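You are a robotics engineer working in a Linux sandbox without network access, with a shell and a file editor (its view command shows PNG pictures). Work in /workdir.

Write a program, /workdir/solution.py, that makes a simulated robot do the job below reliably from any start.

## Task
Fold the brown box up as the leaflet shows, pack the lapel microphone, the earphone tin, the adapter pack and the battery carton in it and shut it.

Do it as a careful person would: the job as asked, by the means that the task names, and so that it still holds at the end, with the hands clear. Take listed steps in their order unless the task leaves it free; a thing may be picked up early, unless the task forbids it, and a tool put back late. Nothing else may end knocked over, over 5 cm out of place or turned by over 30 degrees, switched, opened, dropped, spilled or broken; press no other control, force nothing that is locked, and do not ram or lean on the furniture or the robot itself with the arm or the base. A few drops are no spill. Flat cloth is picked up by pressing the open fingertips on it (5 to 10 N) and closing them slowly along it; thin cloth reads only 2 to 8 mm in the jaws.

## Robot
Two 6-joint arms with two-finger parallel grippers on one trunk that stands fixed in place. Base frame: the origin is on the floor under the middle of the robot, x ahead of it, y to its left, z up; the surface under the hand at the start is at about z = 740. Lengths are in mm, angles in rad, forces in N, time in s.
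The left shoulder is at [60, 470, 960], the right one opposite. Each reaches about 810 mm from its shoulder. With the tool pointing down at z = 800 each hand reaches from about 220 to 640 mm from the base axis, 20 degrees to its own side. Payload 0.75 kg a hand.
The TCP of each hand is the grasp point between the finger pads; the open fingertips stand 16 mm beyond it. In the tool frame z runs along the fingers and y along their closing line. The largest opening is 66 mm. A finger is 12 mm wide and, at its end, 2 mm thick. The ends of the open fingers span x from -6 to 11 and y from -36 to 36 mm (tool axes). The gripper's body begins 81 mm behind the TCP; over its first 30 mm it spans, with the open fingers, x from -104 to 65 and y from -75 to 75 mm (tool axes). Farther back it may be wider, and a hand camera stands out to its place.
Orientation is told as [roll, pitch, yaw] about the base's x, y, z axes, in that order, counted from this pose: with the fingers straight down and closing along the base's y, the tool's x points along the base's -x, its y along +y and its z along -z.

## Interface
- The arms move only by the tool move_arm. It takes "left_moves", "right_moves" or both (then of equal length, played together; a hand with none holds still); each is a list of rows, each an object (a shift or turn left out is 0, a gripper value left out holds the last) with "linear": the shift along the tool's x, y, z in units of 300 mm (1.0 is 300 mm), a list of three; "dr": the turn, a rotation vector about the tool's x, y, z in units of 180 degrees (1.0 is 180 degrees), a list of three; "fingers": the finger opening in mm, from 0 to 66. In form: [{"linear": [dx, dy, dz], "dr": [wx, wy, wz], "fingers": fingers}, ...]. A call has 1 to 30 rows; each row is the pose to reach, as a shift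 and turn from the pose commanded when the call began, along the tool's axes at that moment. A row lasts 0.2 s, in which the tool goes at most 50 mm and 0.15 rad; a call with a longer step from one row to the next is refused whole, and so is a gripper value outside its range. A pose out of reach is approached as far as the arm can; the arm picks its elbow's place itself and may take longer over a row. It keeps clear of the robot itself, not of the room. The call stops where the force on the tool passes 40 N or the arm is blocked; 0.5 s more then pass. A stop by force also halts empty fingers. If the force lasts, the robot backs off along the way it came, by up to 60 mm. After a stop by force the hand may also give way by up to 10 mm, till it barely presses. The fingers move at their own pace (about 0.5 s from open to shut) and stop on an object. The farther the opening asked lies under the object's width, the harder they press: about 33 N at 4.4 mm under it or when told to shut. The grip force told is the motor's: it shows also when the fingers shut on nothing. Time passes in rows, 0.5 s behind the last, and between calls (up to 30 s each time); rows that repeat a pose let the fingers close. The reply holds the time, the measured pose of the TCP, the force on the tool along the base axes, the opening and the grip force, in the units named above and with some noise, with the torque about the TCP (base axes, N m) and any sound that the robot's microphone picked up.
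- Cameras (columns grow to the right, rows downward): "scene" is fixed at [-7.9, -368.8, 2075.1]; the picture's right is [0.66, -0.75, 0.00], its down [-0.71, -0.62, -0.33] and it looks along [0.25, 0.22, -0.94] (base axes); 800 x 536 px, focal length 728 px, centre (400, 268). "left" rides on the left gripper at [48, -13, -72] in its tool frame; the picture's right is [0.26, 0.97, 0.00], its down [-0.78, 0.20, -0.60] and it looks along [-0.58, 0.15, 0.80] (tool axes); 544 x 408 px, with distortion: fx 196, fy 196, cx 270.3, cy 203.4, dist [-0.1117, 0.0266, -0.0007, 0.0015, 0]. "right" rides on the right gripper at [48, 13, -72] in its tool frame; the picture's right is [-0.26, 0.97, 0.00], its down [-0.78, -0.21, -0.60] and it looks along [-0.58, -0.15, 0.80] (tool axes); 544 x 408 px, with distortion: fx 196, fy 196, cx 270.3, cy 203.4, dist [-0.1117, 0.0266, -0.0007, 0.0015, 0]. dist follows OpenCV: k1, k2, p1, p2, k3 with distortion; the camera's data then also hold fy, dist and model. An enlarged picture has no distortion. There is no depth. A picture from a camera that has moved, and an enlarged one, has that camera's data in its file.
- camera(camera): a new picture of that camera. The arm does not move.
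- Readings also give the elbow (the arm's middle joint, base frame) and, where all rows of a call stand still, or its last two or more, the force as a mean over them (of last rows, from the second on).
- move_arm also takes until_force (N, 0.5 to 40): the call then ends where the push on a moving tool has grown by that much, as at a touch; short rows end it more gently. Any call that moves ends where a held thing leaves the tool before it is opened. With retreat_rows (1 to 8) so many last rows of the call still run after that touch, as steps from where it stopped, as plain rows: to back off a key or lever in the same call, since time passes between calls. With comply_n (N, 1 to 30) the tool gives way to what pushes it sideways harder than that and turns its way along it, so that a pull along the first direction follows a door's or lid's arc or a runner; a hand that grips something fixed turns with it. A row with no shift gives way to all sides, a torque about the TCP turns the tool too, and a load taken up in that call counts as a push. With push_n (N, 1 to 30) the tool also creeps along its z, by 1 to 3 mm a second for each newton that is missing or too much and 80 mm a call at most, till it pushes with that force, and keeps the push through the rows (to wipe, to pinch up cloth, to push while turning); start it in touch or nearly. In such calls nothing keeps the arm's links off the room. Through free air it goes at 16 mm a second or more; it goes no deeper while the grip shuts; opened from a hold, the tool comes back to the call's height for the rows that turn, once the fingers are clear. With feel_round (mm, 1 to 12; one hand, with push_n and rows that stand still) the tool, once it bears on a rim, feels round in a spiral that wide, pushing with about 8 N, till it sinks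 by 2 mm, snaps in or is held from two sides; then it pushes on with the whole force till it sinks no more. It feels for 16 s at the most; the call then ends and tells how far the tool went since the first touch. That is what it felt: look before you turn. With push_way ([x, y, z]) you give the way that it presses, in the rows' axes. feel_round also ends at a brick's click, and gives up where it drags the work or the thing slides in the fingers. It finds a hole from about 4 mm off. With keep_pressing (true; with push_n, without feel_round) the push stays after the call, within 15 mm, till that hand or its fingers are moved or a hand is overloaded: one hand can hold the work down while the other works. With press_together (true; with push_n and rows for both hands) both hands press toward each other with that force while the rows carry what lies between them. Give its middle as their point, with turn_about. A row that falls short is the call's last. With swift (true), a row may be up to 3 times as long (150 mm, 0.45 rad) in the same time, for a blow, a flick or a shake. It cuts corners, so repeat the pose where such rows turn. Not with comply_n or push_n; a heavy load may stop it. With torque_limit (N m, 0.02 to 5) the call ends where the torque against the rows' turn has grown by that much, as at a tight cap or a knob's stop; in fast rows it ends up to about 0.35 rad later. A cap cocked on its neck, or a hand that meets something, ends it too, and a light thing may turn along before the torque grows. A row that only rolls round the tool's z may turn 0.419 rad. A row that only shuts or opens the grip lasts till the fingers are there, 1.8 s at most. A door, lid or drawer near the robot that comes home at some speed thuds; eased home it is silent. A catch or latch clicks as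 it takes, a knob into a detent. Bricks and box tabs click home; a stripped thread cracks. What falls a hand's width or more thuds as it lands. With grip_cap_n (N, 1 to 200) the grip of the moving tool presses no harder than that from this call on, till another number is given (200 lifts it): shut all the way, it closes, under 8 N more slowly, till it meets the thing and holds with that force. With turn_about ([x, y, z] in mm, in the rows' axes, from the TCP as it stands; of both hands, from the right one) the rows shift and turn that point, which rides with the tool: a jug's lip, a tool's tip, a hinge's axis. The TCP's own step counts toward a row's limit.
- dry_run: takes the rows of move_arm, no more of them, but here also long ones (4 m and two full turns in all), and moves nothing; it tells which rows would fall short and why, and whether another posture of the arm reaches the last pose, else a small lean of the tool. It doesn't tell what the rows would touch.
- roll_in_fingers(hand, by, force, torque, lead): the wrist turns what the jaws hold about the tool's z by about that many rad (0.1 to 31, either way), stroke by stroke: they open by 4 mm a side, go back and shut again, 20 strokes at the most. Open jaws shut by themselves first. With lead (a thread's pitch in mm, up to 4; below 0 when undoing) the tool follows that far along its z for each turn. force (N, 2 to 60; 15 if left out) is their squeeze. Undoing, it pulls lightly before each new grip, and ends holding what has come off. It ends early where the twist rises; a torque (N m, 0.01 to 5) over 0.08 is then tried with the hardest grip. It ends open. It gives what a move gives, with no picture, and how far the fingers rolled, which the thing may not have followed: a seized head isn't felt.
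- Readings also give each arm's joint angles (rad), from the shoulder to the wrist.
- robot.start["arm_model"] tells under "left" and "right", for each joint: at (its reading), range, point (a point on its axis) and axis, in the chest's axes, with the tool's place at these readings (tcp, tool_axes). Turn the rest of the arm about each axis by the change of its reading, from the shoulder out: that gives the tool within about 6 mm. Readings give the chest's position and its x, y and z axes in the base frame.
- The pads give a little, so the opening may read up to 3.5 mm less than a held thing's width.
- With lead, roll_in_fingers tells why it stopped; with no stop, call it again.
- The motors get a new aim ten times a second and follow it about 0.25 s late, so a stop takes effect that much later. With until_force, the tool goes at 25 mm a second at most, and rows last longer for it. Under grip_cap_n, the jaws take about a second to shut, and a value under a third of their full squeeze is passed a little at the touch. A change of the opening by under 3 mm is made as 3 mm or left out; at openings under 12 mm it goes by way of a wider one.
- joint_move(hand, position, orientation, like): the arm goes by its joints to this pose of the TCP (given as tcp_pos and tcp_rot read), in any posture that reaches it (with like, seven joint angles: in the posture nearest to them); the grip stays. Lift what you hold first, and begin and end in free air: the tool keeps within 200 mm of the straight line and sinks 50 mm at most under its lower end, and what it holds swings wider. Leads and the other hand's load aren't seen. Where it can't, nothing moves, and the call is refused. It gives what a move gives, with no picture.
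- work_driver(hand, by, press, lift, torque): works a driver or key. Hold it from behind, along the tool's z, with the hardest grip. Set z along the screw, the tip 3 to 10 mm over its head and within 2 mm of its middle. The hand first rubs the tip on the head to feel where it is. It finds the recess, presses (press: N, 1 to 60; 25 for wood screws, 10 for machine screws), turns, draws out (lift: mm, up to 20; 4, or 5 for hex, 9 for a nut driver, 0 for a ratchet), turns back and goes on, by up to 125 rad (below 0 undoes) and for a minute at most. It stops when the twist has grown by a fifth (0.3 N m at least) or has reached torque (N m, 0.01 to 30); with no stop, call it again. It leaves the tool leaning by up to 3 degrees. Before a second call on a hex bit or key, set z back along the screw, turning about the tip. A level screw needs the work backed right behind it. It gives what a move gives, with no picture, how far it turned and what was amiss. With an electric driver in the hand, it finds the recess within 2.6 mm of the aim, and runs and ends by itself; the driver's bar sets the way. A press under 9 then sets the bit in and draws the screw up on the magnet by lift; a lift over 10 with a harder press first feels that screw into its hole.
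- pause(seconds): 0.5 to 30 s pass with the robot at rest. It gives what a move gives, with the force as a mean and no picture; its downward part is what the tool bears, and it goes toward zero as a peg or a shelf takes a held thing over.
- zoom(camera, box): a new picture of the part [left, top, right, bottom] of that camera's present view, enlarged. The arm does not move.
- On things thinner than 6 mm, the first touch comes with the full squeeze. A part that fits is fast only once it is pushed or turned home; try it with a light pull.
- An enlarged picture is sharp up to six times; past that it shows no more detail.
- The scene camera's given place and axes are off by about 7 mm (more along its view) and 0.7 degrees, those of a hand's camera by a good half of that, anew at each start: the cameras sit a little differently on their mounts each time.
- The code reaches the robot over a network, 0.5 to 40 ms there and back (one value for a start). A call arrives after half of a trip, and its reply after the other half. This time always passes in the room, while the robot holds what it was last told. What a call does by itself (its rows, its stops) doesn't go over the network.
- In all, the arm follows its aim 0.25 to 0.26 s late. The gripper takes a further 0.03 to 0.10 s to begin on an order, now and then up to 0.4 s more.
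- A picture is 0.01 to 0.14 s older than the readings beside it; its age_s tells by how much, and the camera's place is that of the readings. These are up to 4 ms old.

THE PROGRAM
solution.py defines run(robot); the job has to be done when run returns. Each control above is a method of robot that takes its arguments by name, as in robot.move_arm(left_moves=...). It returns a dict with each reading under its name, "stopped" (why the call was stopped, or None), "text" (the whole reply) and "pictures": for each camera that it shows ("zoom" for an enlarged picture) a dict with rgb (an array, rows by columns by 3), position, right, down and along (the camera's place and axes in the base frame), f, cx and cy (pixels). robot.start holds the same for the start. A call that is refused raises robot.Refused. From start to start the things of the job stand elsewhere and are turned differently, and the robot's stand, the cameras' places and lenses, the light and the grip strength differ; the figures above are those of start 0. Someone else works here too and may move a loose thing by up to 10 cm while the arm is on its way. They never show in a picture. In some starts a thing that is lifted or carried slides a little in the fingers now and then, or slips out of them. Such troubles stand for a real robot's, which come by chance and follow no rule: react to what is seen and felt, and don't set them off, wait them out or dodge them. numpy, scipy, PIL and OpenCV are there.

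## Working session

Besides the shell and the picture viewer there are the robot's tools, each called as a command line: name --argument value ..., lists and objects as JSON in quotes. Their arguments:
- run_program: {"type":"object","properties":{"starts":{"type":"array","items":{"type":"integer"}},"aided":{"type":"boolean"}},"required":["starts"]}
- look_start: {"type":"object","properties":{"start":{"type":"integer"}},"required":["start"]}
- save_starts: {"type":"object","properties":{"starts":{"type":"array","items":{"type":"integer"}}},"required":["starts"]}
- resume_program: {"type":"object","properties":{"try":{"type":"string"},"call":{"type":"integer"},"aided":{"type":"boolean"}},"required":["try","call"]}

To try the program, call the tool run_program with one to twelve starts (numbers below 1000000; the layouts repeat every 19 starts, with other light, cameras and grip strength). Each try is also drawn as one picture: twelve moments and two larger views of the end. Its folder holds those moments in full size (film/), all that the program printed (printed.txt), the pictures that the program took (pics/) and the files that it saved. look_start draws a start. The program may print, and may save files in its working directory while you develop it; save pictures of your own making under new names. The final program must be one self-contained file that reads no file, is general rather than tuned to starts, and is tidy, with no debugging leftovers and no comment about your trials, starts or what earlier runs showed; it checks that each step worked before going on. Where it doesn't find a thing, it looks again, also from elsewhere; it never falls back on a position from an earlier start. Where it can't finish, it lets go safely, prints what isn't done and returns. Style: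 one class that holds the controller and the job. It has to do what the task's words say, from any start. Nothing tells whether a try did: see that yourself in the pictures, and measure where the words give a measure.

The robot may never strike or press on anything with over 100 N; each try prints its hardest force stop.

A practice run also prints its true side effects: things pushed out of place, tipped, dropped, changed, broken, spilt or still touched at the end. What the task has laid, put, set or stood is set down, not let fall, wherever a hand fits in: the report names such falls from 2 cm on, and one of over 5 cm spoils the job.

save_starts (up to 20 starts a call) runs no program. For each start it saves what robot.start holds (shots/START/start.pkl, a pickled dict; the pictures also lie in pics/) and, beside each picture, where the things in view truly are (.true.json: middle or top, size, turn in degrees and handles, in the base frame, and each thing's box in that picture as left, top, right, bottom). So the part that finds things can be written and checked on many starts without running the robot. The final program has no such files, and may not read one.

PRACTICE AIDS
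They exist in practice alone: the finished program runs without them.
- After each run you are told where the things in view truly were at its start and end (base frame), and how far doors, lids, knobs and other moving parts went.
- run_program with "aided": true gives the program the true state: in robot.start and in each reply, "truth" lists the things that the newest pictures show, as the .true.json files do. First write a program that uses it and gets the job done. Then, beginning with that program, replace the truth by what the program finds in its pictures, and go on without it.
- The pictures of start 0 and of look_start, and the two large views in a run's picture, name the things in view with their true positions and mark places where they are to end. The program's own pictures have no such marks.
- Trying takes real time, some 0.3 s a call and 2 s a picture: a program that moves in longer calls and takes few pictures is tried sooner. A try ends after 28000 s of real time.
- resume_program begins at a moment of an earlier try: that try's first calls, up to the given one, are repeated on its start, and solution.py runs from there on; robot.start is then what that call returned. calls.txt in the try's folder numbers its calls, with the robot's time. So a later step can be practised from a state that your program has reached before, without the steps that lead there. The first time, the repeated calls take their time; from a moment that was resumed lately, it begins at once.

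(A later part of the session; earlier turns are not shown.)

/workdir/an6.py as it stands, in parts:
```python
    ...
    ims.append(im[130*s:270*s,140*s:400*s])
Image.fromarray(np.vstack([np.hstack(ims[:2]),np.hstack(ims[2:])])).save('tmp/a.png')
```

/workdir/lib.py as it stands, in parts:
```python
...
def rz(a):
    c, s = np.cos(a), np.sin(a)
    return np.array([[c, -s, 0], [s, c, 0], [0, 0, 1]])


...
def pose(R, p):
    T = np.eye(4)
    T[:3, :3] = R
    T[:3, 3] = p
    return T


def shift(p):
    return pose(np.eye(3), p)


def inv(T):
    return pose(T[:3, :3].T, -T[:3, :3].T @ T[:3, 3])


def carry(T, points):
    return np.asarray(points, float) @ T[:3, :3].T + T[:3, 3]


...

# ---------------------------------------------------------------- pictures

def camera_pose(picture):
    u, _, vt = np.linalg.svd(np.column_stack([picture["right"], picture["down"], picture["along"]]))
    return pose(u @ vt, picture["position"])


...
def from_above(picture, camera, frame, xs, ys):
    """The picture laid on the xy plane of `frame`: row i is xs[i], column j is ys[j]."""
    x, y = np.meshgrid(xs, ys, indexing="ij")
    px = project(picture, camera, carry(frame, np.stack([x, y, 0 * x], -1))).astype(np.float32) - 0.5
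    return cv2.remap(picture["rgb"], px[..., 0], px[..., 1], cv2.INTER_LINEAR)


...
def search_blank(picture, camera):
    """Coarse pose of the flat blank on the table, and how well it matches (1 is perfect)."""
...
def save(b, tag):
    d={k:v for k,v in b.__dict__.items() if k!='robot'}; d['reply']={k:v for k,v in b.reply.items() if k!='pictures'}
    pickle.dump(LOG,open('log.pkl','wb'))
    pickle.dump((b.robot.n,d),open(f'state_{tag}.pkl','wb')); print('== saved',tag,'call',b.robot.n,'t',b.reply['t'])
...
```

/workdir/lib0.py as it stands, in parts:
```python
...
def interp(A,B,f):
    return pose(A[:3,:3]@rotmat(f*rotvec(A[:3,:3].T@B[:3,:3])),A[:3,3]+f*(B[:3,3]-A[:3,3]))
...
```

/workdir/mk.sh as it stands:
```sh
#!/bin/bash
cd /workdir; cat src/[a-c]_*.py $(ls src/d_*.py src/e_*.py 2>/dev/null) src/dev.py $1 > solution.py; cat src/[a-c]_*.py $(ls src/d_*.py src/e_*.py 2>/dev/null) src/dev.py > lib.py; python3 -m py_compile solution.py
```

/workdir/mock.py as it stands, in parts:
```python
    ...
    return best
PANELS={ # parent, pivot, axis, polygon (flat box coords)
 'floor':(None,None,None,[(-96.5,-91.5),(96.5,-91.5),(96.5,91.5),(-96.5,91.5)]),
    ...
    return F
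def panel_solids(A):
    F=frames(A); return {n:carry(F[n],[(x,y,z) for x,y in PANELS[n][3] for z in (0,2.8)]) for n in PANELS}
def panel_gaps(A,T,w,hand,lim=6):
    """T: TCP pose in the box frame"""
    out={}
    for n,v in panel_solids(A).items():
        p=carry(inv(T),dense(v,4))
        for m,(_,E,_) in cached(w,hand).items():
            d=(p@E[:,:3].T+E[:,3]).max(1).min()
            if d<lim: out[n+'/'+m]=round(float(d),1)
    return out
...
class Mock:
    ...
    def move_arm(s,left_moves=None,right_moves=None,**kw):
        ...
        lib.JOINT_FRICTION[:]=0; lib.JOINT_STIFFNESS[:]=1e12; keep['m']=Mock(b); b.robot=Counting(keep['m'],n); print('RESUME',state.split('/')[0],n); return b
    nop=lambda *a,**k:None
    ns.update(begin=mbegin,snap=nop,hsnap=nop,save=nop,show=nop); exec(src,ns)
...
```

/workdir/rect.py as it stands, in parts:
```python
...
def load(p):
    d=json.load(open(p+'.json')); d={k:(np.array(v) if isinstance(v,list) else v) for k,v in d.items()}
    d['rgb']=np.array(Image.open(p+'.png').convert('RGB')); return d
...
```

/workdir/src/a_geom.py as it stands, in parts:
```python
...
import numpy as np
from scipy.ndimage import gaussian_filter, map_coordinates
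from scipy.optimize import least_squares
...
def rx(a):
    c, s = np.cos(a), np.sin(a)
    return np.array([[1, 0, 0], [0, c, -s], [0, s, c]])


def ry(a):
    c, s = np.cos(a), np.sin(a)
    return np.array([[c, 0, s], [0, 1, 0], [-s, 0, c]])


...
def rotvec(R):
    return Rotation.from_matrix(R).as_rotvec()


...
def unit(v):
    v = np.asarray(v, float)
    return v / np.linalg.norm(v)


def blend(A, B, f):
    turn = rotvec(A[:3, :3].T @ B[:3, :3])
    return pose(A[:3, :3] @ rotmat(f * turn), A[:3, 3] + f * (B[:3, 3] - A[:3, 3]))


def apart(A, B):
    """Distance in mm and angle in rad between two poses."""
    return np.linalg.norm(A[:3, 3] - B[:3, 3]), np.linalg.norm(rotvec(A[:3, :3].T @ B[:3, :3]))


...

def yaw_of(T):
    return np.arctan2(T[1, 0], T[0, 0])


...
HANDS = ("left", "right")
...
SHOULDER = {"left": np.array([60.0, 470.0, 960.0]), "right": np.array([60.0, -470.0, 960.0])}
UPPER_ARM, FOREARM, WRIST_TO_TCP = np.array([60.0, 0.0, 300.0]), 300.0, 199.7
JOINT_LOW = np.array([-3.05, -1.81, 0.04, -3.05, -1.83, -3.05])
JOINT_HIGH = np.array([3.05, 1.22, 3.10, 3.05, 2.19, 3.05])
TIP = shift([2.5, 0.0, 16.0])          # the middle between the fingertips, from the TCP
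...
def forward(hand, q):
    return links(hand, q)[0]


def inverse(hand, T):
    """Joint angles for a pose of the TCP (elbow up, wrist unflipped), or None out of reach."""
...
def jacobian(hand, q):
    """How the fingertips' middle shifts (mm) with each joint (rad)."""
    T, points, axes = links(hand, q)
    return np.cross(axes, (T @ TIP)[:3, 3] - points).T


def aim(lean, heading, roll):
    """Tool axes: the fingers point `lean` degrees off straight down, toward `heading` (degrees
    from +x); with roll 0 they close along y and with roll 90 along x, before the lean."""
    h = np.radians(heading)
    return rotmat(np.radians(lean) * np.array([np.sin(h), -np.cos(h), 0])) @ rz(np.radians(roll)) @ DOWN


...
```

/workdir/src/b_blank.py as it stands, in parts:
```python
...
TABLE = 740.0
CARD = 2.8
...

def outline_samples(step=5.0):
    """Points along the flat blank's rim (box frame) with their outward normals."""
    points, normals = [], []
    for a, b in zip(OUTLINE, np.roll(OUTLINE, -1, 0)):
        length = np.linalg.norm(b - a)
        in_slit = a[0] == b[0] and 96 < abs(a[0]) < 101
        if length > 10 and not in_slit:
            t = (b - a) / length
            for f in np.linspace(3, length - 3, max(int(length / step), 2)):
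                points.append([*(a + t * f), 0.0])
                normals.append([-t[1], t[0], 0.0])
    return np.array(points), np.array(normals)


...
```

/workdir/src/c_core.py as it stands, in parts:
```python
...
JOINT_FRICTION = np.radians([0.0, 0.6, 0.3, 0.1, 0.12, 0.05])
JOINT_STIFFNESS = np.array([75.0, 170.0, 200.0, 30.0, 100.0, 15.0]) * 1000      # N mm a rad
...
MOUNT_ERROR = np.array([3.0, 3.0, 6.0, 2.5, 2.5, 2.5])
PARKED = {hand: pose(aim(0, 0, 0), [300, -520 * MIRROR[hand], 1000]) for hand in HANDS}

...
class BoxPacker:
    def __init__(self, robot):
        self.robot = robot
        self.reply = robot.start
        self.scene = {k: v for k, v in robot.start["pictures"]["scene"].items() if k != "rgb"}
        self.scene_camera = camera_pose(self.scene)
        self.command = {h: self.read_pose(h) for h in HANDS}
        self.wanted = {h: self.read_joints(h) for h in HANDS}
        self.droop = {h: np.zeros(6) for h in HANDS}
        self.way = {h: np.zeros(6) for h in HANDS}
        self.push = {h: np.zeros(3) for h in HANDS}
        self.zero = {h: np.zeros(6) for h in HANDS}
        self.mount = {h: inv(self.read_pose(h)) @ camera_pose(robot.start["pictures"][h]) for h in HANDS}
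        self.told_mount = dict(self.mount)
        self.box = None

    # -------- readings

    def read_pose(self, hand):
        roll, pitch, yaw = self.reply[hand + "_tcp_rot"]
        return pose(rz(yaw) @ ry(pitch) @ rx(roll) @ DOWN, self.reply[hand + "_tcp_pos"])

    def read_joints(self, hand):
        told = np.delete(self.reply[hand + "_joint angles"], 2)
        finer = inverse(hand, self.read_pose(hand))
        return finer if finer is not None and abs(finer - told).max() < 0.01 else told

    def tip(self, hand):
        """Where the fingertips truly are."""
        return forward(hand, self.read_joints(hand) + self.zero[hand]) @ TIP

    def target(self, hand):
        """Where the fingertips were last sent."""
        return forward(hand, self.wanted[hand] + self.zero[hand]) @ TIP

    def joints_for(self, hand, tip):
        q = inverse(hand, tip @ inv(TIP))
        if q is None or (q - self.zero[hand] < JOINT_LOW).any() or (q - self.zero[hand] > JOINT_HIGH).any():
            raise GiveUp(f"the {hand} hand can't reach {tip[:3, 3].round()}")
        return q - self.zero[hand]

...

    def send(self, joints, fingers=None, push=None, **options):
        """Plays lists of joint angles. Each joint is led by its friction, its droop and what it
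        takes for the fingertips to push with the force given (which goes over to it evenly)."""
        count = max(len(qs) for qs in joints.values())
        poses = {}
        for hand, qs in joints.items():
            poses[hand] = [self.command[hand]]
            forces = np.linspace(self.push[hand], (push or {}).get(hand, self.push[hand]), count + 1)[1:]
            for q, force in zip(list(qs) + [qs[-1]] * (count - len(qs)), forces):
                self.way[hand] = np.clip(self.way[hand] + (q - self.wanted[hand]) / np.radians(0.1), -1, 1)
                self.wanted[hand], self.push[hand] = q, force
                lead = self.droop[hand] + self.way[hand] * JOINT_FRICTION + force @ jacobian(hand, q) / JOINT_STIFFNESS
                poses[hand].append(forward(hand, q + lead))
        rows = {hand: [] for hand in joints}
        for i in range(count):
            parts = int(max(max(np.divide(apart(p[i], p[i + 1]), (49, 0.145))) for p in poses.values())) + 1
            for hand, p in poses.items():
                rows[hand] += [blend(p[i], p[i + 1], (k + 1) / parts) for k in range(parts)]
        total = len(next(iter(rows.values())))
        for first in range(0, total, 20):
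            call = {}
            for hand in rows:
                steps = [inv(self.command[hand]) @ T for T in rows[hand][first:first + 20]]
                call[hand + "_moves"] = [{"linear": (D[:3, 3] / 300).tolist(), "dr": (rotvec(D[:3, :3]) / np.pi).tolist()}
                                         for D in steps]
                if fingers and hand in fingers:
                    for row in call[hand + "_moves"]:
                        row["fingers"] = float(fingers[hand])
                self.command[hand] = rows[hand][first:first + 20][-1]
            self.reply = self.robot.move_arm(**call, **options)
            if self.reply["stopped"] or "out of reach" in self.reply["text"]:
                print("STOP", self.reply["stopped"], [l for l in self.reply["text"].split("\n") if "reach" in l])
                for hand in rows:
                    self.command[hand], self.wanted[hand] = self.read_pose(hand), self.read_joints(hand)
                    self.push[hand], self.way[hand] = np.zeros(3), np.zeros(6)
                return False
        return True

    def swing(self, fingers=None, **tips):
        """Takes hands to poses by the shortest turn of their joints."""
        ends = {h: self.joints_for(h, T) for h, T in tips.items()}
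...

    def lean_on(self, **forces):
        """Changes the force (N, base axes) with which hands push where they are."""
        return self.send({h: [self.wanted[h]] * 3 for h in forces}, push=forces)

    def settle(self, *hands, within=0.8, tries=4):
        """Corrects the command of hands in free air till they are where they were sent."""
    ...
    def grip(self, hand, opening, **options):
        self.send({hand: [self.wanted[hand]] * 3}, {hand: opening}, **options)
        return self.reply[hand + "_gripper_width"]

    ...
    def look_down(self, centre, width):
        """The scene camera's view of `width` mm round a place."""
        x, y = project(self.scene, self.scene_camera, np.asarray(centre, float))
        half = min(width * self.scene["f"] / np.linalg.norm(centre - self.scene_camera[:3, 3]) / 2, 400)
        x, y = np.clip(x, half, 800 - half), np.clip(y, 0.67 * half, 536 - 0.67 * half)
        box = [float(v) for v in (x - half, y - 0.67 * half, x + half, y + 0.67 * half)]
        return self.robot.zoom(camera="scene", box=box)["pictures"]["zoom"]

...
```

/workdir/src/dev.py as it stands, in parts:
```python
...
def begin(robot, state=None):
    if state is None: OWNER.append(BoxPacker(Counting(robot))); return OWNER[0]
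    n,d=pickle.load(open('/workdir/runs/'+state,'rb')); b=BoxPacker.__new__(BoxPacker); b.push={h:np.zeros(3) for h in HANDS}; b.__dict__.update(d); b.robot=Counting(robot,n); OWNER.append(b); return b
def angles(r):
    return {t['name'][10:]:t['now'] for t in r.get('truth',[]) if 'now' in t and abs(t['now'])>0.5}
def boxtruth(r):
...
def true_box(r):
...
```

resume_program --try "005_start14" --call 31 --aided true

```text
start 14: the program ran to its end; ended at 88 s after 21 calls; force stops 0; side effects: none; picture: runs/012_start14/film.png
truly, at the start (base frame, mm): brown box middle [427.0, 28.0, 741.0], turned -6.0 degrees; lapel microphone middle [560.0, -266.0, 754.0], turned -80.0 degrees; brown box inside top [427.0, 30.0, 743.0], turned -6.0 degrees; earphone tin middle [480.0, -276.0, 754.0], turned -83.0 degrees; adapter pack middle [405.0, -284.0, 754.0], turned -86.0 degrees; battery carton middle [339.0, -292.0, 753.0], turned -79.0 degrees; goods tray middle [453.0, -279.0, 745.0], turned -83.0 degrees; brown box left side middle [307.0, 42.0, 741.0], turned to 0.0 degrees (shut 90.0, open 0.0); brown box left front ear middle [294.0, -75.0, 741.0], turned to -0.0 degrees (shut 90.0, open 0.0); brown box front wall middle [414.0, -87.0, 741.0], turned to -0.0 degrees (shut 90.0, open 0.0); brown box inner wall middle [408.0, -142.0, 741.0], turned to 0.0 degrees (shut 90.0, open 0.0); brown box wall top middle [411.0, -115.0, 741.0], turned to -0.0 degrees (shut 90.0, open 0.0); brown box left back ear middle [320.0, 157.0, 741.0], turned to 0.0 degrees (shut 90.0, open 0.0); brown box back wall middle [440.0, 144.0, 741.0], turned to -0.0 degrees (shut 90.0, open 0.0); brown box right side middle [548.0, 14.0, 741.0], turned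 to 0.0 degrees (shut 90.0, open 0.0); brown box right front ear middle [534.0, -102.0, 741.0], turned to -0.0 degrees (shut 90.0, open 0.0)
truly, at the end (base frame, mm): brown box middle [435.0, 24.0, 741.0], turned -6.0 degrees; lapel microphone middle [560.0, -266.0, 754.0], turned -80.0 degrees; earphone tin middle [480.0, -276.0, 754.0], turned -83.0 degrees; adapter pack middle [405.0, -284.0, 754.0], turned -86.0 degrees; battery carton middle [339.0, -292.0, 753.0], turned -79.0 degrees; brown box left side middle [315.0, 37.0, 748.0], turned to 16.4 degrees (shut 90.0, open 0.0); brown box left back ear middle [328.0, 152.0, 748.0], turned to 0.1 degrees (shut 90.0, open 0.0); brown box back wall middle [448.0, 139.0, 742.0], turned to 0.0 degrees (shut 90.0, open 0.0); brown box left front ear middle [302.0, -79.0, 748.0], turned to -0.0 degrees (shut 90.0, open 0.0); brown box left lid wing middle [350.0, 265.0, 742.0], turned to 0.0 degrees (shut 90.0, open 0.0); brown box front wall middle [422.0, -92.0, 742.0], turned to 0.3 degrees (shut 90.0, open 0.0); brown box lid middle [460.0, 250.0, 742.0], turned to -0.0 degrees (shut 90.0, open 0.0); brown box wall top middle [419.0, -119.0, 742.0], turned to -0.0 degrees (shut 90.0, open 0.0); brown box right side middle [555.0, 10.0, 742.0], turned to 0.1 degrees (shut 90.0, open 0.0); brown box right back ear middle [568.0, 125.0, 742.0], turned to 0.2 degrees (shut 90.0, open 0.0); brown box inner wall middle [416.0, -147.0, 742.0], turned to -0.0 degrees (shut 90.0, open 0.0)
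truly, parts that move: brown box left side turns from 90 (shut) to 0 (open) degrees: 0 at the start, 0 to 41.4 on the way, 16.4 at the end; brown box left front ear turns from 90 (shut) to 0 (open) degrees: -0 at the start, -0 to -0 on the way, -0 at the end; brown box front wall turns from 90 (shut) to 0 (open) degrees: -0 at the start, -0 to 0.3 on the way, 0.3 at the end; brown box inner wall turns from 90 (shut) to 0 (open) degrees: 0 at the start, 0 to 0 on the way, -0 at the end; brown box wall top turns from 90 (shut) to 0 (open) degrees: -0 at the start, -0 to -0 on the way, -0 at the end; brown box left back ear turns from 90 (shut) to 0 (open) degrees: 0 at the start, 0 to 0.1 on the way, 0.1 at the end; brown box back wall turns from 90 (shut) to 0 (open) degrees: -0 at the start, -0 to 0.2 on the way, 0 at the end; brown box right side turns from 90 (shut) to 0 (open) degrees: 0 at the start, 0 to 0.1 on the way, 0.1 at the end
  snap 32 0 {} [([427.0, 28.0, 741.0], -6.0, 0)]
over out [-150.1   50.7    2.7] in [-84.1  50.4   5. ] 66.1 0.1 [2.9, -5.5, -6.1] [-0.22, -0.07, 0.05] {} [ 0. -0.]
on out [-149.1   49.3    2.1] in [-83.1  49.3   5. ] 66.1 0.0 [0.7, 0.5, 2.6] [0.04, 0.05, 0.03] {} [ 0. -0.]
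16 out [-149.5   49.8    0.3] in [-83.5  49.8   3. ] 66.1 0.1 [-4.0, 6.0, 27.0] [-0.03, 0.16, -0.13] {} [ 0. -0.]
shut out [-145.3   49.9    0.3] in [-83.6  49.8   2.9] 61.8 12.7 [-4.5, 5.5, 28.3] [-0.13, -0.69, 0.02] {} [-2. -0.]
== saved pinch call 42 t 76.5
10 out [-144.2   50.5   10.6] in [-83.5  50.3   2.8] 61.2 11.7 [-8.0, 10.1, 26.7] [-0.1, -1.1, 0.07] {'left side': 12.7} [-2. -0.]
18 out [-141.7   50.7   18.6] in [-83.2  50.5   2.9] 60.6 13.2 [-4.9, 5.0, 27.1] [-0.01, -0.92, 0.04] {'left side': 22.6} [-2. -0.]
24 out [-139.1   50.8   24.7] in [-83.7  50.6   3.2] 59.4 12.4 [-8.1, 7.9, 26.0] [-0.07, -0.93, 0.08] {'left side': 30.5} [-2. -0.]
30 out [-135.9   50.6   29.4] in [-86.6  50.3   3.4] 55.7 11.0 [-10.8, 9.9, 27.0] [0.0, -0.67, -0.05] {'left side': 37.0} [-2. -0.]
36 out [-133.5   50.8   32.2] in [-90.3  50.4   3.5] 51.9 10.5 [-11.9, 12.5, 27.2] [0.02, -0.57, -0.04] {'left side': 41.4} [-2. -0.]
  snap 48 a {'left side': 41.4} [([425.0, 28.0, 741.0], -7.0, 0)]
  hsnap 49 a {'left side': 40.8}
open out [-144.1   51.2   40.6] in [-90.8  51.2   3.9] 64.7 0.2 [-5.5, 5.2, 7.5] [0.06, -0.14, 0.07] {'left side': 16.4} [ 7. -3.]
up out [-143.6   51.5   73.5] in [-88.7  51.2  36.7] 66.1 0.1 [7.7, -9.6, -5.0] [-0.11, -0.2, 0.08] {'left side': 16.4} [ 8. -3.]
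== saved b call 52 t 87.6
```

```bash
cd /workdir; cat > an8.py <<'EOF'
from lib import *
import json
ims=[]
for k in range(19):
    s=pickle.load(open(f'shots/{k}/start.pkl','rb')); p=s['pictures']['scene']; T=json.load(open(f'shots/{k}/pics/000_scene.true.json'))
    T={t['name']:t for t in (T if isinstance(T,list) else T['things'])}
    B,_=search_blank(p,camera_pose(p))
    xs=np.arange(800,100,-3.0); ys=np.arange(540,-420,-3.0)
    im=np.ascontiguousarray(from_above(p,camera_pose(p),shift([0,0,740]),xs,ys)); im=np.clip(im*(150/np.percentile(im,70)),0,255).astype(np.uint8)
    for x in (200,300,400,500,600,700): cv2.line(im,(0,int((800-x)/3)),(8,int((800-x)/3)),(255,0,0))
    b=T['brown box']; t=T['goods tray']
    Bt=pose(rz(np.radians(b['yaw'])),b['centre']); Tt=pose(rz(np.radians(t['yaw'])),t['centre'])
    c=carry(inv(Bt),carry(Tt,[[sx*57.5,sy*150,0] for sx in(-1,1) for sy in(-1,1)])); c=c[np.argsort(-c[:,1])[:2]]; c=c[np.argsort(c[:,0])]
    print(k,b['centre'][:2],b['yaw'],'tray edge in box frame',c[:,:2].round().tolist(),'y at x=0',np.interp(0,c[:,0],c[:,1]).round())
    cv2.putText(im,f"{k} x{b['centre'][0]:.0f} {b['yaw']:.0f}",(10,14),0,0.5,(255,255,0)); ims.append(im)
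ims.append(ims[0]*0)
Image.fromarray(np.vstack([np.hstack(ims[i:i+5]) for i in range(0,20,5)])).save('tmp/a.png')
EOF
python3 an8.py
```

```text
0 [398.0, -14.0] 16.0 tray edge in box frame [[-264.0, -280.0], [-206.0, -180.0]] y at x=0 -180.0
1 [440.0, 44.0] -10.0 tray edge in box frame [[-109.0, -315.0], [180.0, -237.0]] y at x=0 -285.0
2 [436.0, 49.0] 1.0 tray edge in box frame [[-174.0, -281.0], [126.0, -271.0]] y at x=0 -275.0
3 [486.0, 36.0] -11.0 tray edge in box frame [[-61.0, -294.0], [231.0, -226.0]] y at x=0 -280.0
4 [445.0, 37.0] -2.0 tray edge in box frame [[-138.0, -258.0], [162.0, -269.0]] y at x=0 -263.0
5 [454.0, 42.0] 6.0 tray edge in box frame [[-216.0, -234.0], [83.0, -260.0]] y at x=0 -253.0
6 [469.0, -11.0] -10.0 tray edge in box frame [[-128.0, -212.0], [171.0, -191.0]] y at x=0 -203.0
7 [424.0, 43.0] 14.0 tray edge in box frame [[-228.0, -312.0], [-184.0, -206.0]] y at x=0 -206.0
8 [461.0, 8.0] -3.0 tray edge in box frame [[-105.0, -237.0], [191.0, -284.0]] y at x=0 -254.0
9 [476.0, 38.0] 6.0 tray edge in box frame [[-224.0, -232.0], [76.0, -242.0]] y at x=0 -240.0
10 [467.0, 3.0] 6.0 tray edge in box frame [[-263.0, -187.0], [34.0, -229.0]] y at x=0 -224.0
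11 [405.0, 19.0] -3.0 tray edge in box frame [[-105.0, -277.0], [186.0, -204.0]] y at x=0 -251.0Traceback (most recent call last):
  File "/workdir/an8.py", line 11, in <module>
    b=T['brown box']; t=T['goods tray']
                        ~^^^^^^^^^^^^^^
KeyError: 'goods tray'
```

View /workdir/tmp/a.png

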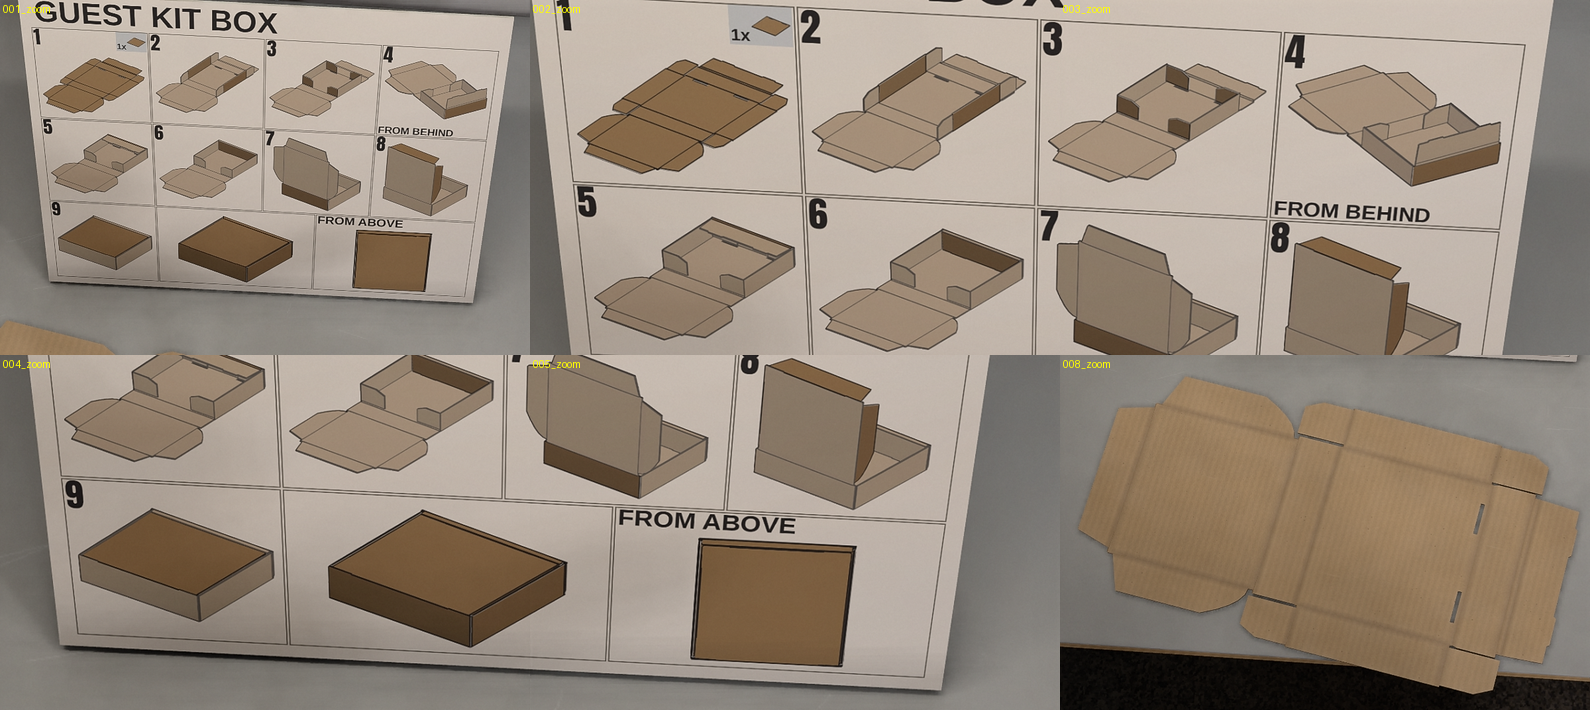

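```bash
cd /workdir; sed -i "s/t=T\['goods tray'\]/t=T.get('goods tray',b)/; /^    print(k,/d" an8.py; python3 an8.py
```

```text
(no output)
```

View /workdir/tmp/a.png

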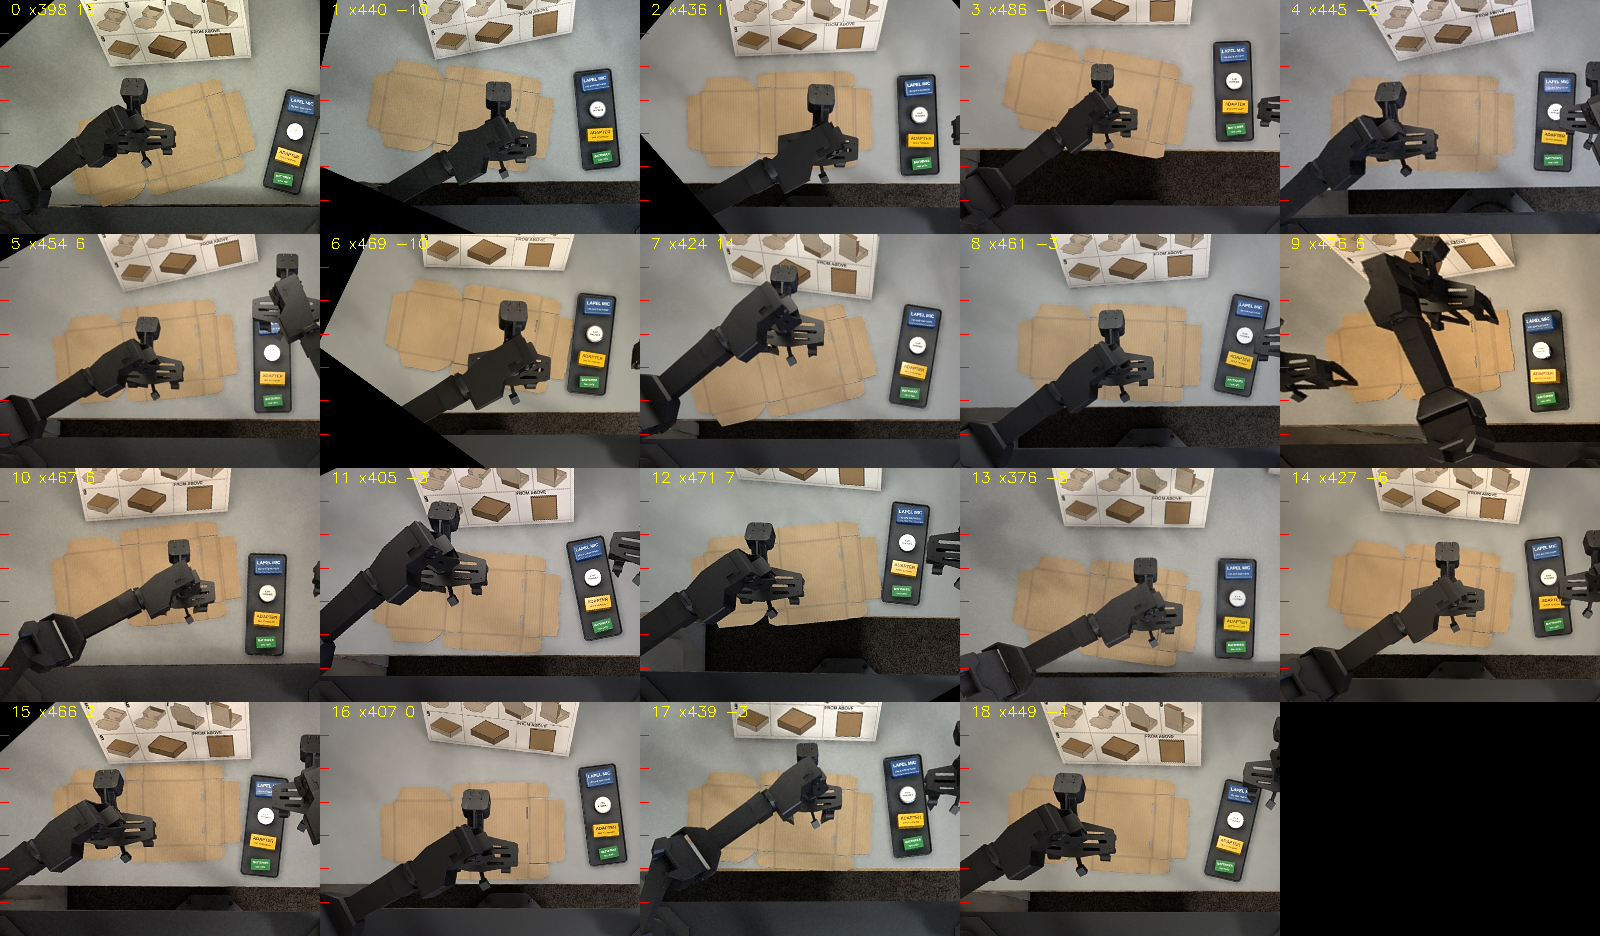

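```bash
cd /workdir; python3 - <<'EOF'
import re
s=open('src/b_blank.py').read()
model='''

def mirrored(half):
    return half + [(-x, y) for x, y in half[::-1]]


# Each panel: the panel it hangs on, a point of its crease, the way from there to its free edge
# (degrees from +x) and its corners, all as they lie in the flat blank.
PANELS = {
    "floor": (None, (0, 0), 0, mirrored([(96.5, 91.6), (96.5, -91.6)])),
    "front wall": ("floor", (0, -91.6), -90, mirrored([(98, -91.6), (98, -140.5)])),
    "wall top": ("front wall", (0, -140.5), -90, mirrored([(94.2, -140.5), (94, -147.4)])),
    "inner wall": ("wall top", (0, -147.4), -90, mirrored([(94, -147.4), (90.8, -193.3)])),
    "back wall": ("floor", (0, 91.6), 90, mirrored([(97, 140.5), (97, 91.6)])),
    "lid": ("back wall", (0, 140.5), 90, mirrored([(92.5, 314), (92.5, 140.5)])),
    "flap": ("lid", (0, 314), 90, mirrored([(76, 355.5), (88, 314)])),
}
ENDS = {"near": -1, "far": 1}
for end, s in ENDS.items():
    for name, parent, crease, way, corners in [
            ("side", "floor", (96.5, 0), 90 - 90 * s, [(145.6, 88.6), (145.6, -88.6), (96.5, -88.6), (96.5, 88.6)]),
            ("front ear", end + " side", (122, -88.3), -90, [(143.8, -88.3), (143.8, -127.2), (134, -147.2), (100, -147.2), (100, -88.3)]),
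            ("back ear", end + " side", (122, 88.3), 90, [(134.4, 145.2), (143.8, 126), (143.8, 88.3), (100, 88.3), (100, 145.2)]),
            ("wing", "lid", (92, 227), 90 - 90 * s, [(133.3, 292.2), (133.3, 192.4), (122.5, 171.6), (109, 155.3), (99.5, 149.5), (92, 147.6), (92, 308.4)])]:
        PANELS[f"{end} {name}"] = (parent, (s * crease[0], crease[1]), way, [(s * x, y) for x, y in corners[::s]])


def crease_of(panel):
    """A crease's frame in the flat blank: x toward the free edge, y along the crease, z up."""
    _, point, way, _ = PANELS[panel]
    return pose(rz(np.radians(way)), [*point, CARD / 2])


def folded(angles):
    """For each panel, the motion from the flat blank to where these fold angles (degrees) put it."""
    motions = {"floor": np.eye(4)}
    for panel, (parent, *_) in PANELS.items():
        if parent:
            crease = crease_of(panel)
            motions[panel] = motions[parent] @ crease @ pose(ry(-np.radians(angles[panel])), 0) @ inv(crease)
    return motions


def outline_samples('''
s=s.replace("\n\ndef outline_samples(",model,1)
open('src/b_blank.py','w').write(s)

s=open('src/c_core.py').read()
s=s.replace('''        self.box = None
''','''        self.box = None
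        self.angle = {panel: 0.0 for panel in PANELS if panel != "floor"}
''')
old=s[s.index("    def send("):s.index("    def lean_on(")]
new='''    def send(self, joints, fingers=None, push=None, **options):
        """Plays lists of joint angles. Each joint is led by its friction, its droop and what it
        takes for the fingertips to push with the force given. Openings and forces are given for
        each row or once for all; a force given once is taken up evenly."""
        count = max(len(qs) for qs in joints.values())
        poses = {}
        for hand, qs in joints.items():
            poses[hand] = [self.command[hand]]
            forces = np.asarray((push or {}).get(hand, self.push[hand]), float)
            if forces.ndim == 1:
                forces = np.linspace(self.push[hand], forces, count + 1)[1:]
            for q, force in zip(list(qs) + [qs[-1]] * (count - len(qs)), forces):
                self.way[hand] = np.clip(self.way[hand] + (q - self.wanted[hand]) / np.radians(0.1), -1, 1)
                self.wanted[hand], self.push[hand] = q, force
                lead = self.droop[hand] + self.way[hand] * JOINT_FRICTION + force @ jacobian(hand, q) / JOINT_STIFFNESS
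                poses[hand].append(forward(hand, q + lead))
        rows = []
        for i in range(count):
            parts = int(max(max(np.divide(apart(p[i], p[i + 1]), (49, 0.145))) for p in poses.values())) + 1
            rows += [(i, {hand: blend(p[i], p[i + 1], (k + 1) / parts) for hand, p in poses.items()}) for k in range(parts)]
        for first in range(0, len(rows), 20):
            call = {}
            for hand in joints:
                call[hand + "_moves"] = moves = []
                for i, row in rows[first:first + 20]:
                    step = inv(self.command[hand]) @ row[hand]
                    moves.append({"linear": (step[:3, 3] / 300).tolist(), "dr": (rotvec(step[:3, :3]) / np.pi).tolist()})
                    if fingers and hand in fingers:
                        moves[-1]["fingers"] = float(np.broadcast_to(fingers[hand], count)[i])
                self.command[hand] = row[hand]
            self.reply = self.robot.move_arm(**call, **options)
            if self.reply["stopped"] or "out of reach" in self.reply["text"]:
                print("STOP", self.reply["stopped"], [l for l in self.reply["text"].split("\\n") if "reach" in l])
                for hand in joints:
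                    self.command[hand], self.wanted[hand] = self.read_pose(hand), self.read_joints(hand)
                    self.push[hand], self.way[hand] = np.zeros(3), np.zeros(6)
                return False
        return True

    def swing(self, fingers=None, **tips):
        """Takes hands to poses by the shortest turn of their joints."""
        ends = {h: self.joints_for(h, T) for h, T in tips.items()}
        count = max(int(max(abs(q - self.wanted[h]) / [0.07, 0.07, 0.09, 0.13, 0.13, 0.14])) + 1 for h, q in ends.items())
        return self.send({h: np.linspace(self.wanted[h], q, count + 1)[1:] for h, q in ends.items()}, fingers)

    def glide(self, speed=100.0, fingers=None, push=None, **paths):
        """Takes hands through poses along straight lines, at `speed` mm a second. Openings and
        forces may be given for each pose."""
        paths = {h: [self.target(h)] + (p if isinstance(p, list) else [p]) for h, p in paths.items()}
        joints, along = {h: [] for h in paths}, []
        for i in range(len(next(iter(paths.values()))) - 1):
            gaps = [apart(p[i], p[i + 1]) for p in paths.values()]
            count = int(max(max(mm, 120 * rad) for mm, rad in gaps) / (0.2 * speed)) + 1
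            along += [i + (k + 1) / count for k in range(count)]
            for h, p in paths.items():
                joints[h] += [self.joints_for(h, blend(p[i], p[i + 1], (k + 1) / count)) for k in range(count)]
        fingers = {h: spread([w[0], *w], along) if np.ndim(w) else w for h, w in (fingers or {}).items()}
        push = {h: spread([self.push[h], *f], along) if np.ndim(f) == 2 else f for h, f in (push or {}).items()}
        return self.send(joints, fingers, push)

'''
s=s.replace(old,new)
open('src/c_core.py','w').write(s)

s=open('src/a_geom.py').read()
s=s.replace('''def yaw_of(T):''','''def spread(values, along):
    """Values in between those of a list, at fractional indices."""
    return interp1d(np.arange(len(values)), np.asarray(values, float), axis=0)(along)


def yaw_of(T):''').replace("from scipy.ndimage","from scipy.interpolate import interp1d\nfrom scipy.ndimage")
s=s.replace('''def aim(lean, heading, roll):''','''def ease(hand, tip):
    """How far a pose of the fingertips lies inside the arm's comfortable range; below 0 outside."""
    q = inverse(hand, tip @ inv(TIP))
    if q is None:
        return -30.0 - np.linalg.norm(carry(tip, [0, 0, -WRIST_TO_TCP - TIP[2, 3]]) - SHOULDER[hand]) / 100
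    return np.degrees(min((q - JOINT_LOW).min() - 0.12, (JOINT_HIGH - q).min() - 0.12, q[2] - 0.75, q[4] - 0.26))


def aim(lean, heading, roll):''')
open('src/a_geom.py','w').write(s)
EOF
cat > src/d_fold.py <<'EOF'
    # -------- holding the blank

    def crease(self, panel, along=0.0):
        """A crease's frame in the room, as the panel it hangs on stands now."""
        return self.box @ folded(self.angle)[PANELS[panel][0]] @ crease_of(panel) @ shift([0, along, 0])

    def easiest(self, hand, plan, choices):
        """The first choice for which the arm goes comfortably through all the plan's poses."""
        margins = []
        for choice in choices:
            margins.append(min(ease(hand, T) for T in plan(choice)))
            if margins[-1] >= 0:
                break
        print("  easiest", hand, choices[int(np.argmax(margins))], np.round(max(margins), 1))
        return choices[int(np.argmax(margins))]

    def on_card(self, hand, x, y, lean=25):
        """Pose of the shut fingertips on the card at a place of the box frame, leant away from the shoulder."""
        point = carry(self.box, [x, y, CARD])
        out = point - SHOULDER[hand]
        heading = np.degrees(np.arctan2(out[1], out[0]))

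        def leant(by):
            return [pose(aim(by, heading, heading), point + [0, 0, HALF_TIP * np.sin(np.radians(by))])]

        return leant(self.easiest(hand, leant, range(lean, 50, 5)))[0]

    def press(self, force, **tips):
        """Sets shut fingertips down on the card and presses it on the table."""
        self.swing(fingers={h: 0 for h in tips}, **{h: shift([0, 0, 110]) @ T for h, T in tips.items()})
        self.glide(**{h: shift([0, 0, 10]) @ T for h, T in tips.items()})
        self.glide(speed=25, **tips)
        self.lean_on(**{h: [0, 0, -force] for h in tips})

    def let_go(self, *hands, rise=110):
        self.lean_on(**{h: [0, 0, 0] for h in hands})
        self.glide(**{h: shift([0, 0, rise]) @ self.target(h) for h in hands})

    def park(self, *hands):
        self.swing(**{h: PARKED[h] for h in hands or HANDS})

    def slide_blank(self, goal):
        """Slides the flat blank to a pose with a hand on each end."""
        tips = {"left": self.on_card("left", -20, 200, 15), "right": self.on_card("right", -20, -70)}
        self.press(7, **tips)
        motion = goal @ inv(self.box)
        drag = {h: 2.5 * unit((motion @ T - T)[:3, 3] + 1e-6) + [0, 0, -7] for h, T in tips.items()}
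        self.lean_on(**drag)
        self.glide(speed=40, **{h: motion @ T for h, T in tips.items()})
        self.let_go(*HANDS)
        self.box = goal

    # -------- folding

    def jaws(self, frame, side, tilt, skew):
        """Tool axes with the jaws across a crease: `side` (1 or -1) says which finger is the outer
        one, `tilt` leans the fingers toward the free edge and `skew` along the crease (degrees)."""
        upright = np.column_stack([[0, side, 0], [side, 0, 0], [0, 0, -1]])
        return frame[:3, :3] @ ry(-np.radians(tilt)) @ rx(np.radians(skew)) @ upright

    def finger_at(self, frame, side, tilt, skew, out, up, offset):
        """Pose with the lower corner of a fingertip, `offset` mm outward of the jaws' middle, at a
        place across a crease."""
        R = self.jaws(frame, side, tilt, skew)
        return pose(R, carry(frame, [out, 0, up])) @ shift([np.sign(R[2, 0]) * HALF_TIP * min(abs(skew) / 3, 1), -side * offset, 0])

    def prise(self, hand, frame, width, side, skews, upto=44, back=12.5):
        """Raises a flat panel: one fingertip presses behind the crease, the other grips the panel's
        edge, and the hand rolls over the first."""
        def rolled(angle, skew):
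            edge = np.array([back + width * np.cos(np.radians(angle)), width * np.sin(np.radians(angle)) - CARD + 0.3])
            opening = np.linalg.norm(edge) if angle else 66
            return self.finger_at(frame, side, np.degrees(np.arctan2(edge[1], edge[0])), skew, -back, CARD / 2, -opening / 2)

        skew = self.easiest(hand, lambda k: [shift([0, 0, 70]) @ rolled(0, k), rolled(0, k), rolled(upto, k)], skews)
        start = rolled(0, skew)
        self.swing(fingers={hand: 66}, **{hand: shift([0, 0, 70]) @ start})
        self.glide(**{hand: shift([0, 0, 9]) @ start})
        self.glide(speed=15, **{hand: shift([0, 0, 3]) @ start})
        self.settle(hand)
        self.glide(speed=15, **{hand: start})
        self.lean_on(**{hand: [0, 0, -16]})
        self.note(hand, "down", frame)
        self.grip(hand, 0, grip_cap_n=14)
        self.note(hand, "shut", frame)
        self.glide(speed=40, **{hand: [rolled(a, skew) for a in np.linspace(1, 24, 5)]})
        self.note(hand, "24", frame)
        self.grip(hand, 0, grip_cap_n=7)
        self.note(hand, "cap", frame)
        for a in np.arange(34, upto + 1, 10):
            self.glide(speed=40, **{hand: [rolled(a - 5, skew), rolled(a, skew)]})
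            self.note(hand, a, frame)
        self.glide(speed=40, push={hand: [0, 0, -8]}, **{hand: [rolled(a, skew) for a in np.linspace(upto, upto - SPRING_BACK + 3, 5)]})
        self.note(hand, "back", frame)
        self.lean_on(**{hand: [0, 0, 0]})
        self.grip(hand, 66, grip_cap_n=200)
        self.note(hand, "open", frame)
        self.glide(**{hand: self.target(hand) @ shift([0, 0, -70])})

EOF
python3 - <<'EOF'
s=open('/workdir/src/c_core.py').read()
s=s.replace("PARKED = {","HALF_TIP = 5.7                         # half a fingertip's width\nSPRING_BACK = 25.0                     # degrees that a crease opens again\nPARKED = {")
open('/workdir/src/c_core.py','w').write(s)
s=open('/workdir/src/dev.py').read()
s=s.replace("b.push={h:np.zeros(3) for h in HANDS}; b.__dict__","b.push={h:np.zeros(3) for h in HANDS}; b.angle={p:0.0 for p in PANELS if p!='floor'}; b.__dict__")
s=s.replace("{t['name'][10:]:t['now']","{short(t['name']):t['now']")
s+='''
def short(n): return n[10:].replace('left','near').replace('right','far').replace('lid wing','wing').replace('lid flap','flap')
def live(b): return bool(getattr(b.robot,'last',{}).get('truth')) and any(t['name']=='brown box' for t in b.robot.last['truth'])
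def true_angles(r): return {short(t['name']):t['now'] for t in r.get('truth',[]) if 'now' in t and t['name'].startswith('brown box')}
def note(b,h,tag,frame=None):
    if not getattr(b.robot,'last',{}).get('truth'): return
    B=b.C@true_box(b.robot.last) if live(b) else b.box
    F=B if frame is None else B@inv(b.box)@frame; w=b.reply[h+'_gripper_width']; T=inv(F)@b.tip(h); e=(inv(F)@b.tip(h)-inv(F)@b.target(h))[:3,3]
    D=inv(b.box)@B; a={k:v for k,v in true_angles(b.robot.last).items() if abs(v-b.angle[k])>0.6}; tilt=[t['tilt'] for t in b.robot.last['truth'] if t['name']=='brown box']
    tips=sorted([carry(T,[0,s*w/2,0]).round(1).tolist() for s in ((1,-1) if w>4 else (0,))])
    print(f"  [{b.robot.n}] {h[0]} {tag}",*tips,'err',e.round(1),'w',w,'g',b.reply[h+'_grip_force'],'F',np.round(b.reply[h+'_wrist_force']).astype(int),a,'box',D[:2,3].round().astype(int),round(np.degrees(yaw_of(D)),1),*([f'tilt {tilt[0]}'] if tilt and tilt[0] else []),*[l for l in b.reply['text'].split('\\n') if 'sound' in l.lower() or 'click' in l.lower()])
BoxPacker.note=note
def true_see(b,tag='',centre=(0,60,20),width=760):
    if isinstance(b.robot._r,tuple(globals().get('MOCKS',()))): return
    pic=b.look_down(carry(b.box,centre),width); r=b.robot.last
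    if not hasattr(b,'C'): b.C=b.box@inv(true_box(r))
    before=(b.box.copy(),dict(b.angle))
    b.box=b.C@true_box(r); b.angle.update(true_angles(r))
    pickle.dump(dict(pic=pic,camera=b.scene_camera,box=b.box,angle=dict(b.angle),before=before,tips={h:b.tip(h) for h in HANDS}),open(f'v_{b.robot.n:03d}_{tag}.pkl','wb')); Image.fromarray(pic['rgb']).save(f's_{b.robot.n:03d}_{tag}.png')
    print('SEE',b.robot.n,tag,b.box[:2,3].round(),round(np.degrees(yaw_of(b.box)),1),{k:v for k,v in b.angle.items() if abs(v)>0.6})
BoxPacker.see=true_see
'''
open('/workdir/src/dev.py','w').write(s)
s=open('/workdir/mock.py').read()
a=s.index("PANELS={ #"); b=s.index("def panel_gaps")
s=s[:a]+'''def panel_solids(A):
    F=folded({p:A.get(p,0) for p in PANELS}); return {n:carry(F[n],[(x,y,z) for x,y in PANELS[n][3] for z in (0,2.8)]) for n in PANELS}
'''+s[b:]
s=s.replace("b.push={h:np.zeros(3) for h in HANDS}; b.__dict__","b.push={h:np.zeros(3) for h in HANDS}; b.angle={p:0.0 for p in PANELS if p!='floor'}; b.__dict__").replace("    nop=lambda","    lib.MOCKS=(Mock,)\n    nop=lambda")
open('/workdir/mock.py','w').write(s)
EOF
cat > e6.py <<'EOF'
def run(robot):
    b=begin(robot,'005_start14/state_cal.pkl')
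    b.see('flat')
    b.slide_blank(pose(rz(0),[430,80,TABLE])); b.park(); b.see('slid'); save(b,'slid')
    b.prise('left',b.crease('near side',-40),49,-1,range(0,45,5),upto=54); b.park('left'); b.see('near')
    b.prise('left',b.crease('far side',40),49,1,range(0,-45,-5),upto=54); b.park('left'); b.see('far')
    save(b,'prised')
EOF
./mk.sh e6.py; python3 mock.py e6.py
```

```text
RESUME 005_start14 31
  easiest left 15 8.2
  easiest right 25 6.4
  easiest left 0 6.6
  easiest left -35 4.0
MOCK {'left q5': (14.8, 35), 'left lim': (2.8, 35), 'left elbow': (50.7, 31), 'left stand': (52.4, (11, 'rail')), 'left table': (31.6, (35, 'rail')), 'right q5': (20.2, 3), 'right lim': (22.2, 7), 'right elbow': (64.1, 8), 'right stand': (115.6, (2, 'rail')), 'right table': (54.9, (3, 'cam')), 'hands': (117.3, (6, 'rail', 'd405'))}Traceback (most recent call last):
  File "/workdir/mock.py", line 95, in <module>
    try: ns['run'](None)
         ~~~~~~~~~^^^^^^
  File "<string>", line 6, in run
  File "/workdir/lib.py", line 650, in prise
    self.glide(speed=40, **{hand: [rolled(a - 5, skew), rolled(a, skew)]})
    ~~~~~~~~~~^^^^^^^^^^^^^^^^^^^^^^^^^^^^^^^^^^^^^^^^^^^^^^^^^^^^^^^^^^^^
  File "/workdir/lib.py", line 455, in glide
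    joints[h] += [self.joints_for(h, blend(p[i], p[i + 1], (k + 1) / count)) for k in range(count)]
                  ~~~~~~~~~~~~~~~^^^^^^^^^^^^^^^^^^^^^^^^^^^^^^^^^^^^^^^^^^^
  File "/workdir/lib.py", line 395, in joints_for
    raise GiveUp(f"the {hand} hand can't reach {tip[:3, 3].round()}")
lib.GiveUp: the left hand can't reach [535. 115. 762.]
```

```bash
cd /workdir; cat > an9.py <<'EOF'
from lib import *
b=BoxPacker.__new__(BoxPacker); b.angle={p:0.0 for p in PANELS if p!='floor'}
def rolled(frame,side,angle,skew,width=49,back=12.5):
    edge = np.array([back + width * np.cos(np.radians(angle)), width * np.sin(np.radians(angle)) - CARD + 0.3])
    opening = np.linalg.norm(edge) if angle else 66
    return b.finger_at(frame, side, np.degrees(np.arctan2(edge[1], edge[0])), skew, -back, CARD / 2, -opening / 2)
for y in (40,80,120):
  for x in (410,440,480):
    b.box=pose(rz(0),[x,y,TABLE])
    for panel,sg in (('near side',-1),('far side',1)):
        for hand,yy in (('left',50),('left',0),('right',-60)):
            fr=b.crease(panel,sg*yy); out=[]
            for side in (1,-1):
                r=[(min(ease(hand,rolled(fr,side,a,k)) for a in (0,15,30,42,54)),k) for k in range(-45,46,5)]
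                ok=[k for m,k in r if m>=0]; out.append((side,(min(ok),max(ok)) if ok else round(max(r)[0])))
            print(f'{hand[0]}{yy}',out,end=' | ')
        print(x,y,panel)
EOF
python3 an9.py
```

```text
l50 [(1, (-10, 45)), (-1, (-10, 45))] | l0 [(1, (5, 45)), (-1, (10, 45))] | r-60 [(1, (-45, -15)), (-1, (-45, -15))] | 410 40 near side
l50 [(1, (-15, -15)), (-1, (-45, -15))] | l0 [(1, (-45, -45)), (-1, (-45, -40))] | r-60 [(1, -1), (-1, -1)] | 410 40 far side
l50 [(1, (0, 45)), (-1, (0, 45))] | l0 [(1, (15, 45)), (-1, (15, 45))] | r-60 [(1, (-45, -20)), (-1, (-45, -20))] | 440 40 near side
l50 [(1, (-45, -40)), (-1, (-45, -40))] | l0 [(1, -5), (-1, -5)] | r-60 [(1, -9), (-1, -9)] | 440 40 far side
l50 [(1, (15, 45)), (-1, (15, 45))] | l0 [(1, (30, 45)), (-1, (30, 45))] | r-60 [(1, (-45, -35)), (-1, (-45, -35))] | 480 40 near side
l50 [(1, -10), (-1, -10)] | l0 [(1, -36), (-1, -36)] | r-60 [(1, -36), (-1, -36)] | 480 40 far side
l50 [(1, (-20, 45)), (-1, (-20, 45))] | l0 [(1, (-5, 45)), (-1, (-5, 45))] | r-60 [(1, (-45, -25)), (-1, (-45, -25))] | 410 80 near side
l50 [(1, (-10, -5)), (-1, (-45, -5))] | l0 [(1, -2), (-1, (-45, -40))] | r-60 [(1, -7), (-1, -8)] | 410 80 far side
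l50 [(1, (-10, 45)), (-1, (-10, 45))] | l0 [(1, (5, 45)), (-1, (5, 45))] | r-60 [(1, (-45, -35)), (-1, (-45, -30))] | 440 80 near side
l50 [(1, (-40, -35)), (-1, (-45, -35))] | l0 [(1, 0), (-1, 0)] | r-60 [(1, -36), (-1, -36)] | 440 80 far side
l50 [(1, (5, 45)), (-1, (5, 45))] | l0 [(1, (15, 45)), (-1, (20, 45))] | r-60 [(1, (-45, -45)), (-1, (-45, -45))] | 480 80 near side
l50 [(1, -5), (-1, -5)] | l0 [(1, -14), (-1, -12)] | r-60 [(1, -36), (-1, -36)] | 480 80 far side
l50 [(1, (-35, 45)), (-1, (-30, 45))] | l0 [(1, (-20, 45)), (-1, (-15, 45))] | r-60 [(1, (-45, -35)), (-1, (-45, -35))] | 410 120 near side
l50 [(1, (-10, 5)), (-1, (-45, -5))] | l0 [(1, (-10, -10)), (-1, (-45, -5))] | r-60 [(1, -36), (-1, -36)] | 410 120 far side
l50 [(1, (-25, 45)), (-1, (-25, 45))] | l0 [(1, (-10, 45)), (-1, (-10, 45))] | r-60 [(1, (-45, -45)), (-1, (-45, -45))] | 440 120 near side
l50 [(1, (-35, -10)), (-1, (-45, -5))] | l0 [(1, (-40, -35)), (-1, (-45, -35))] | r-60 [(1, -36), (-1, -36)] | 440 120 far side
l50 [(1, (-10, 45)), (-1, (-10, 45))] | l0 [(1, (5, 45)), (-1, (10, 45))] | r-60 [(1, -6), (-1, -5)] | 480 120 near side
l50 [(1, -1), (-1, -1)] | l0 [(1, -6), (-1, -6)] | r-60 [(1, -37), (-1, -37)] | 480 120 far side
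```

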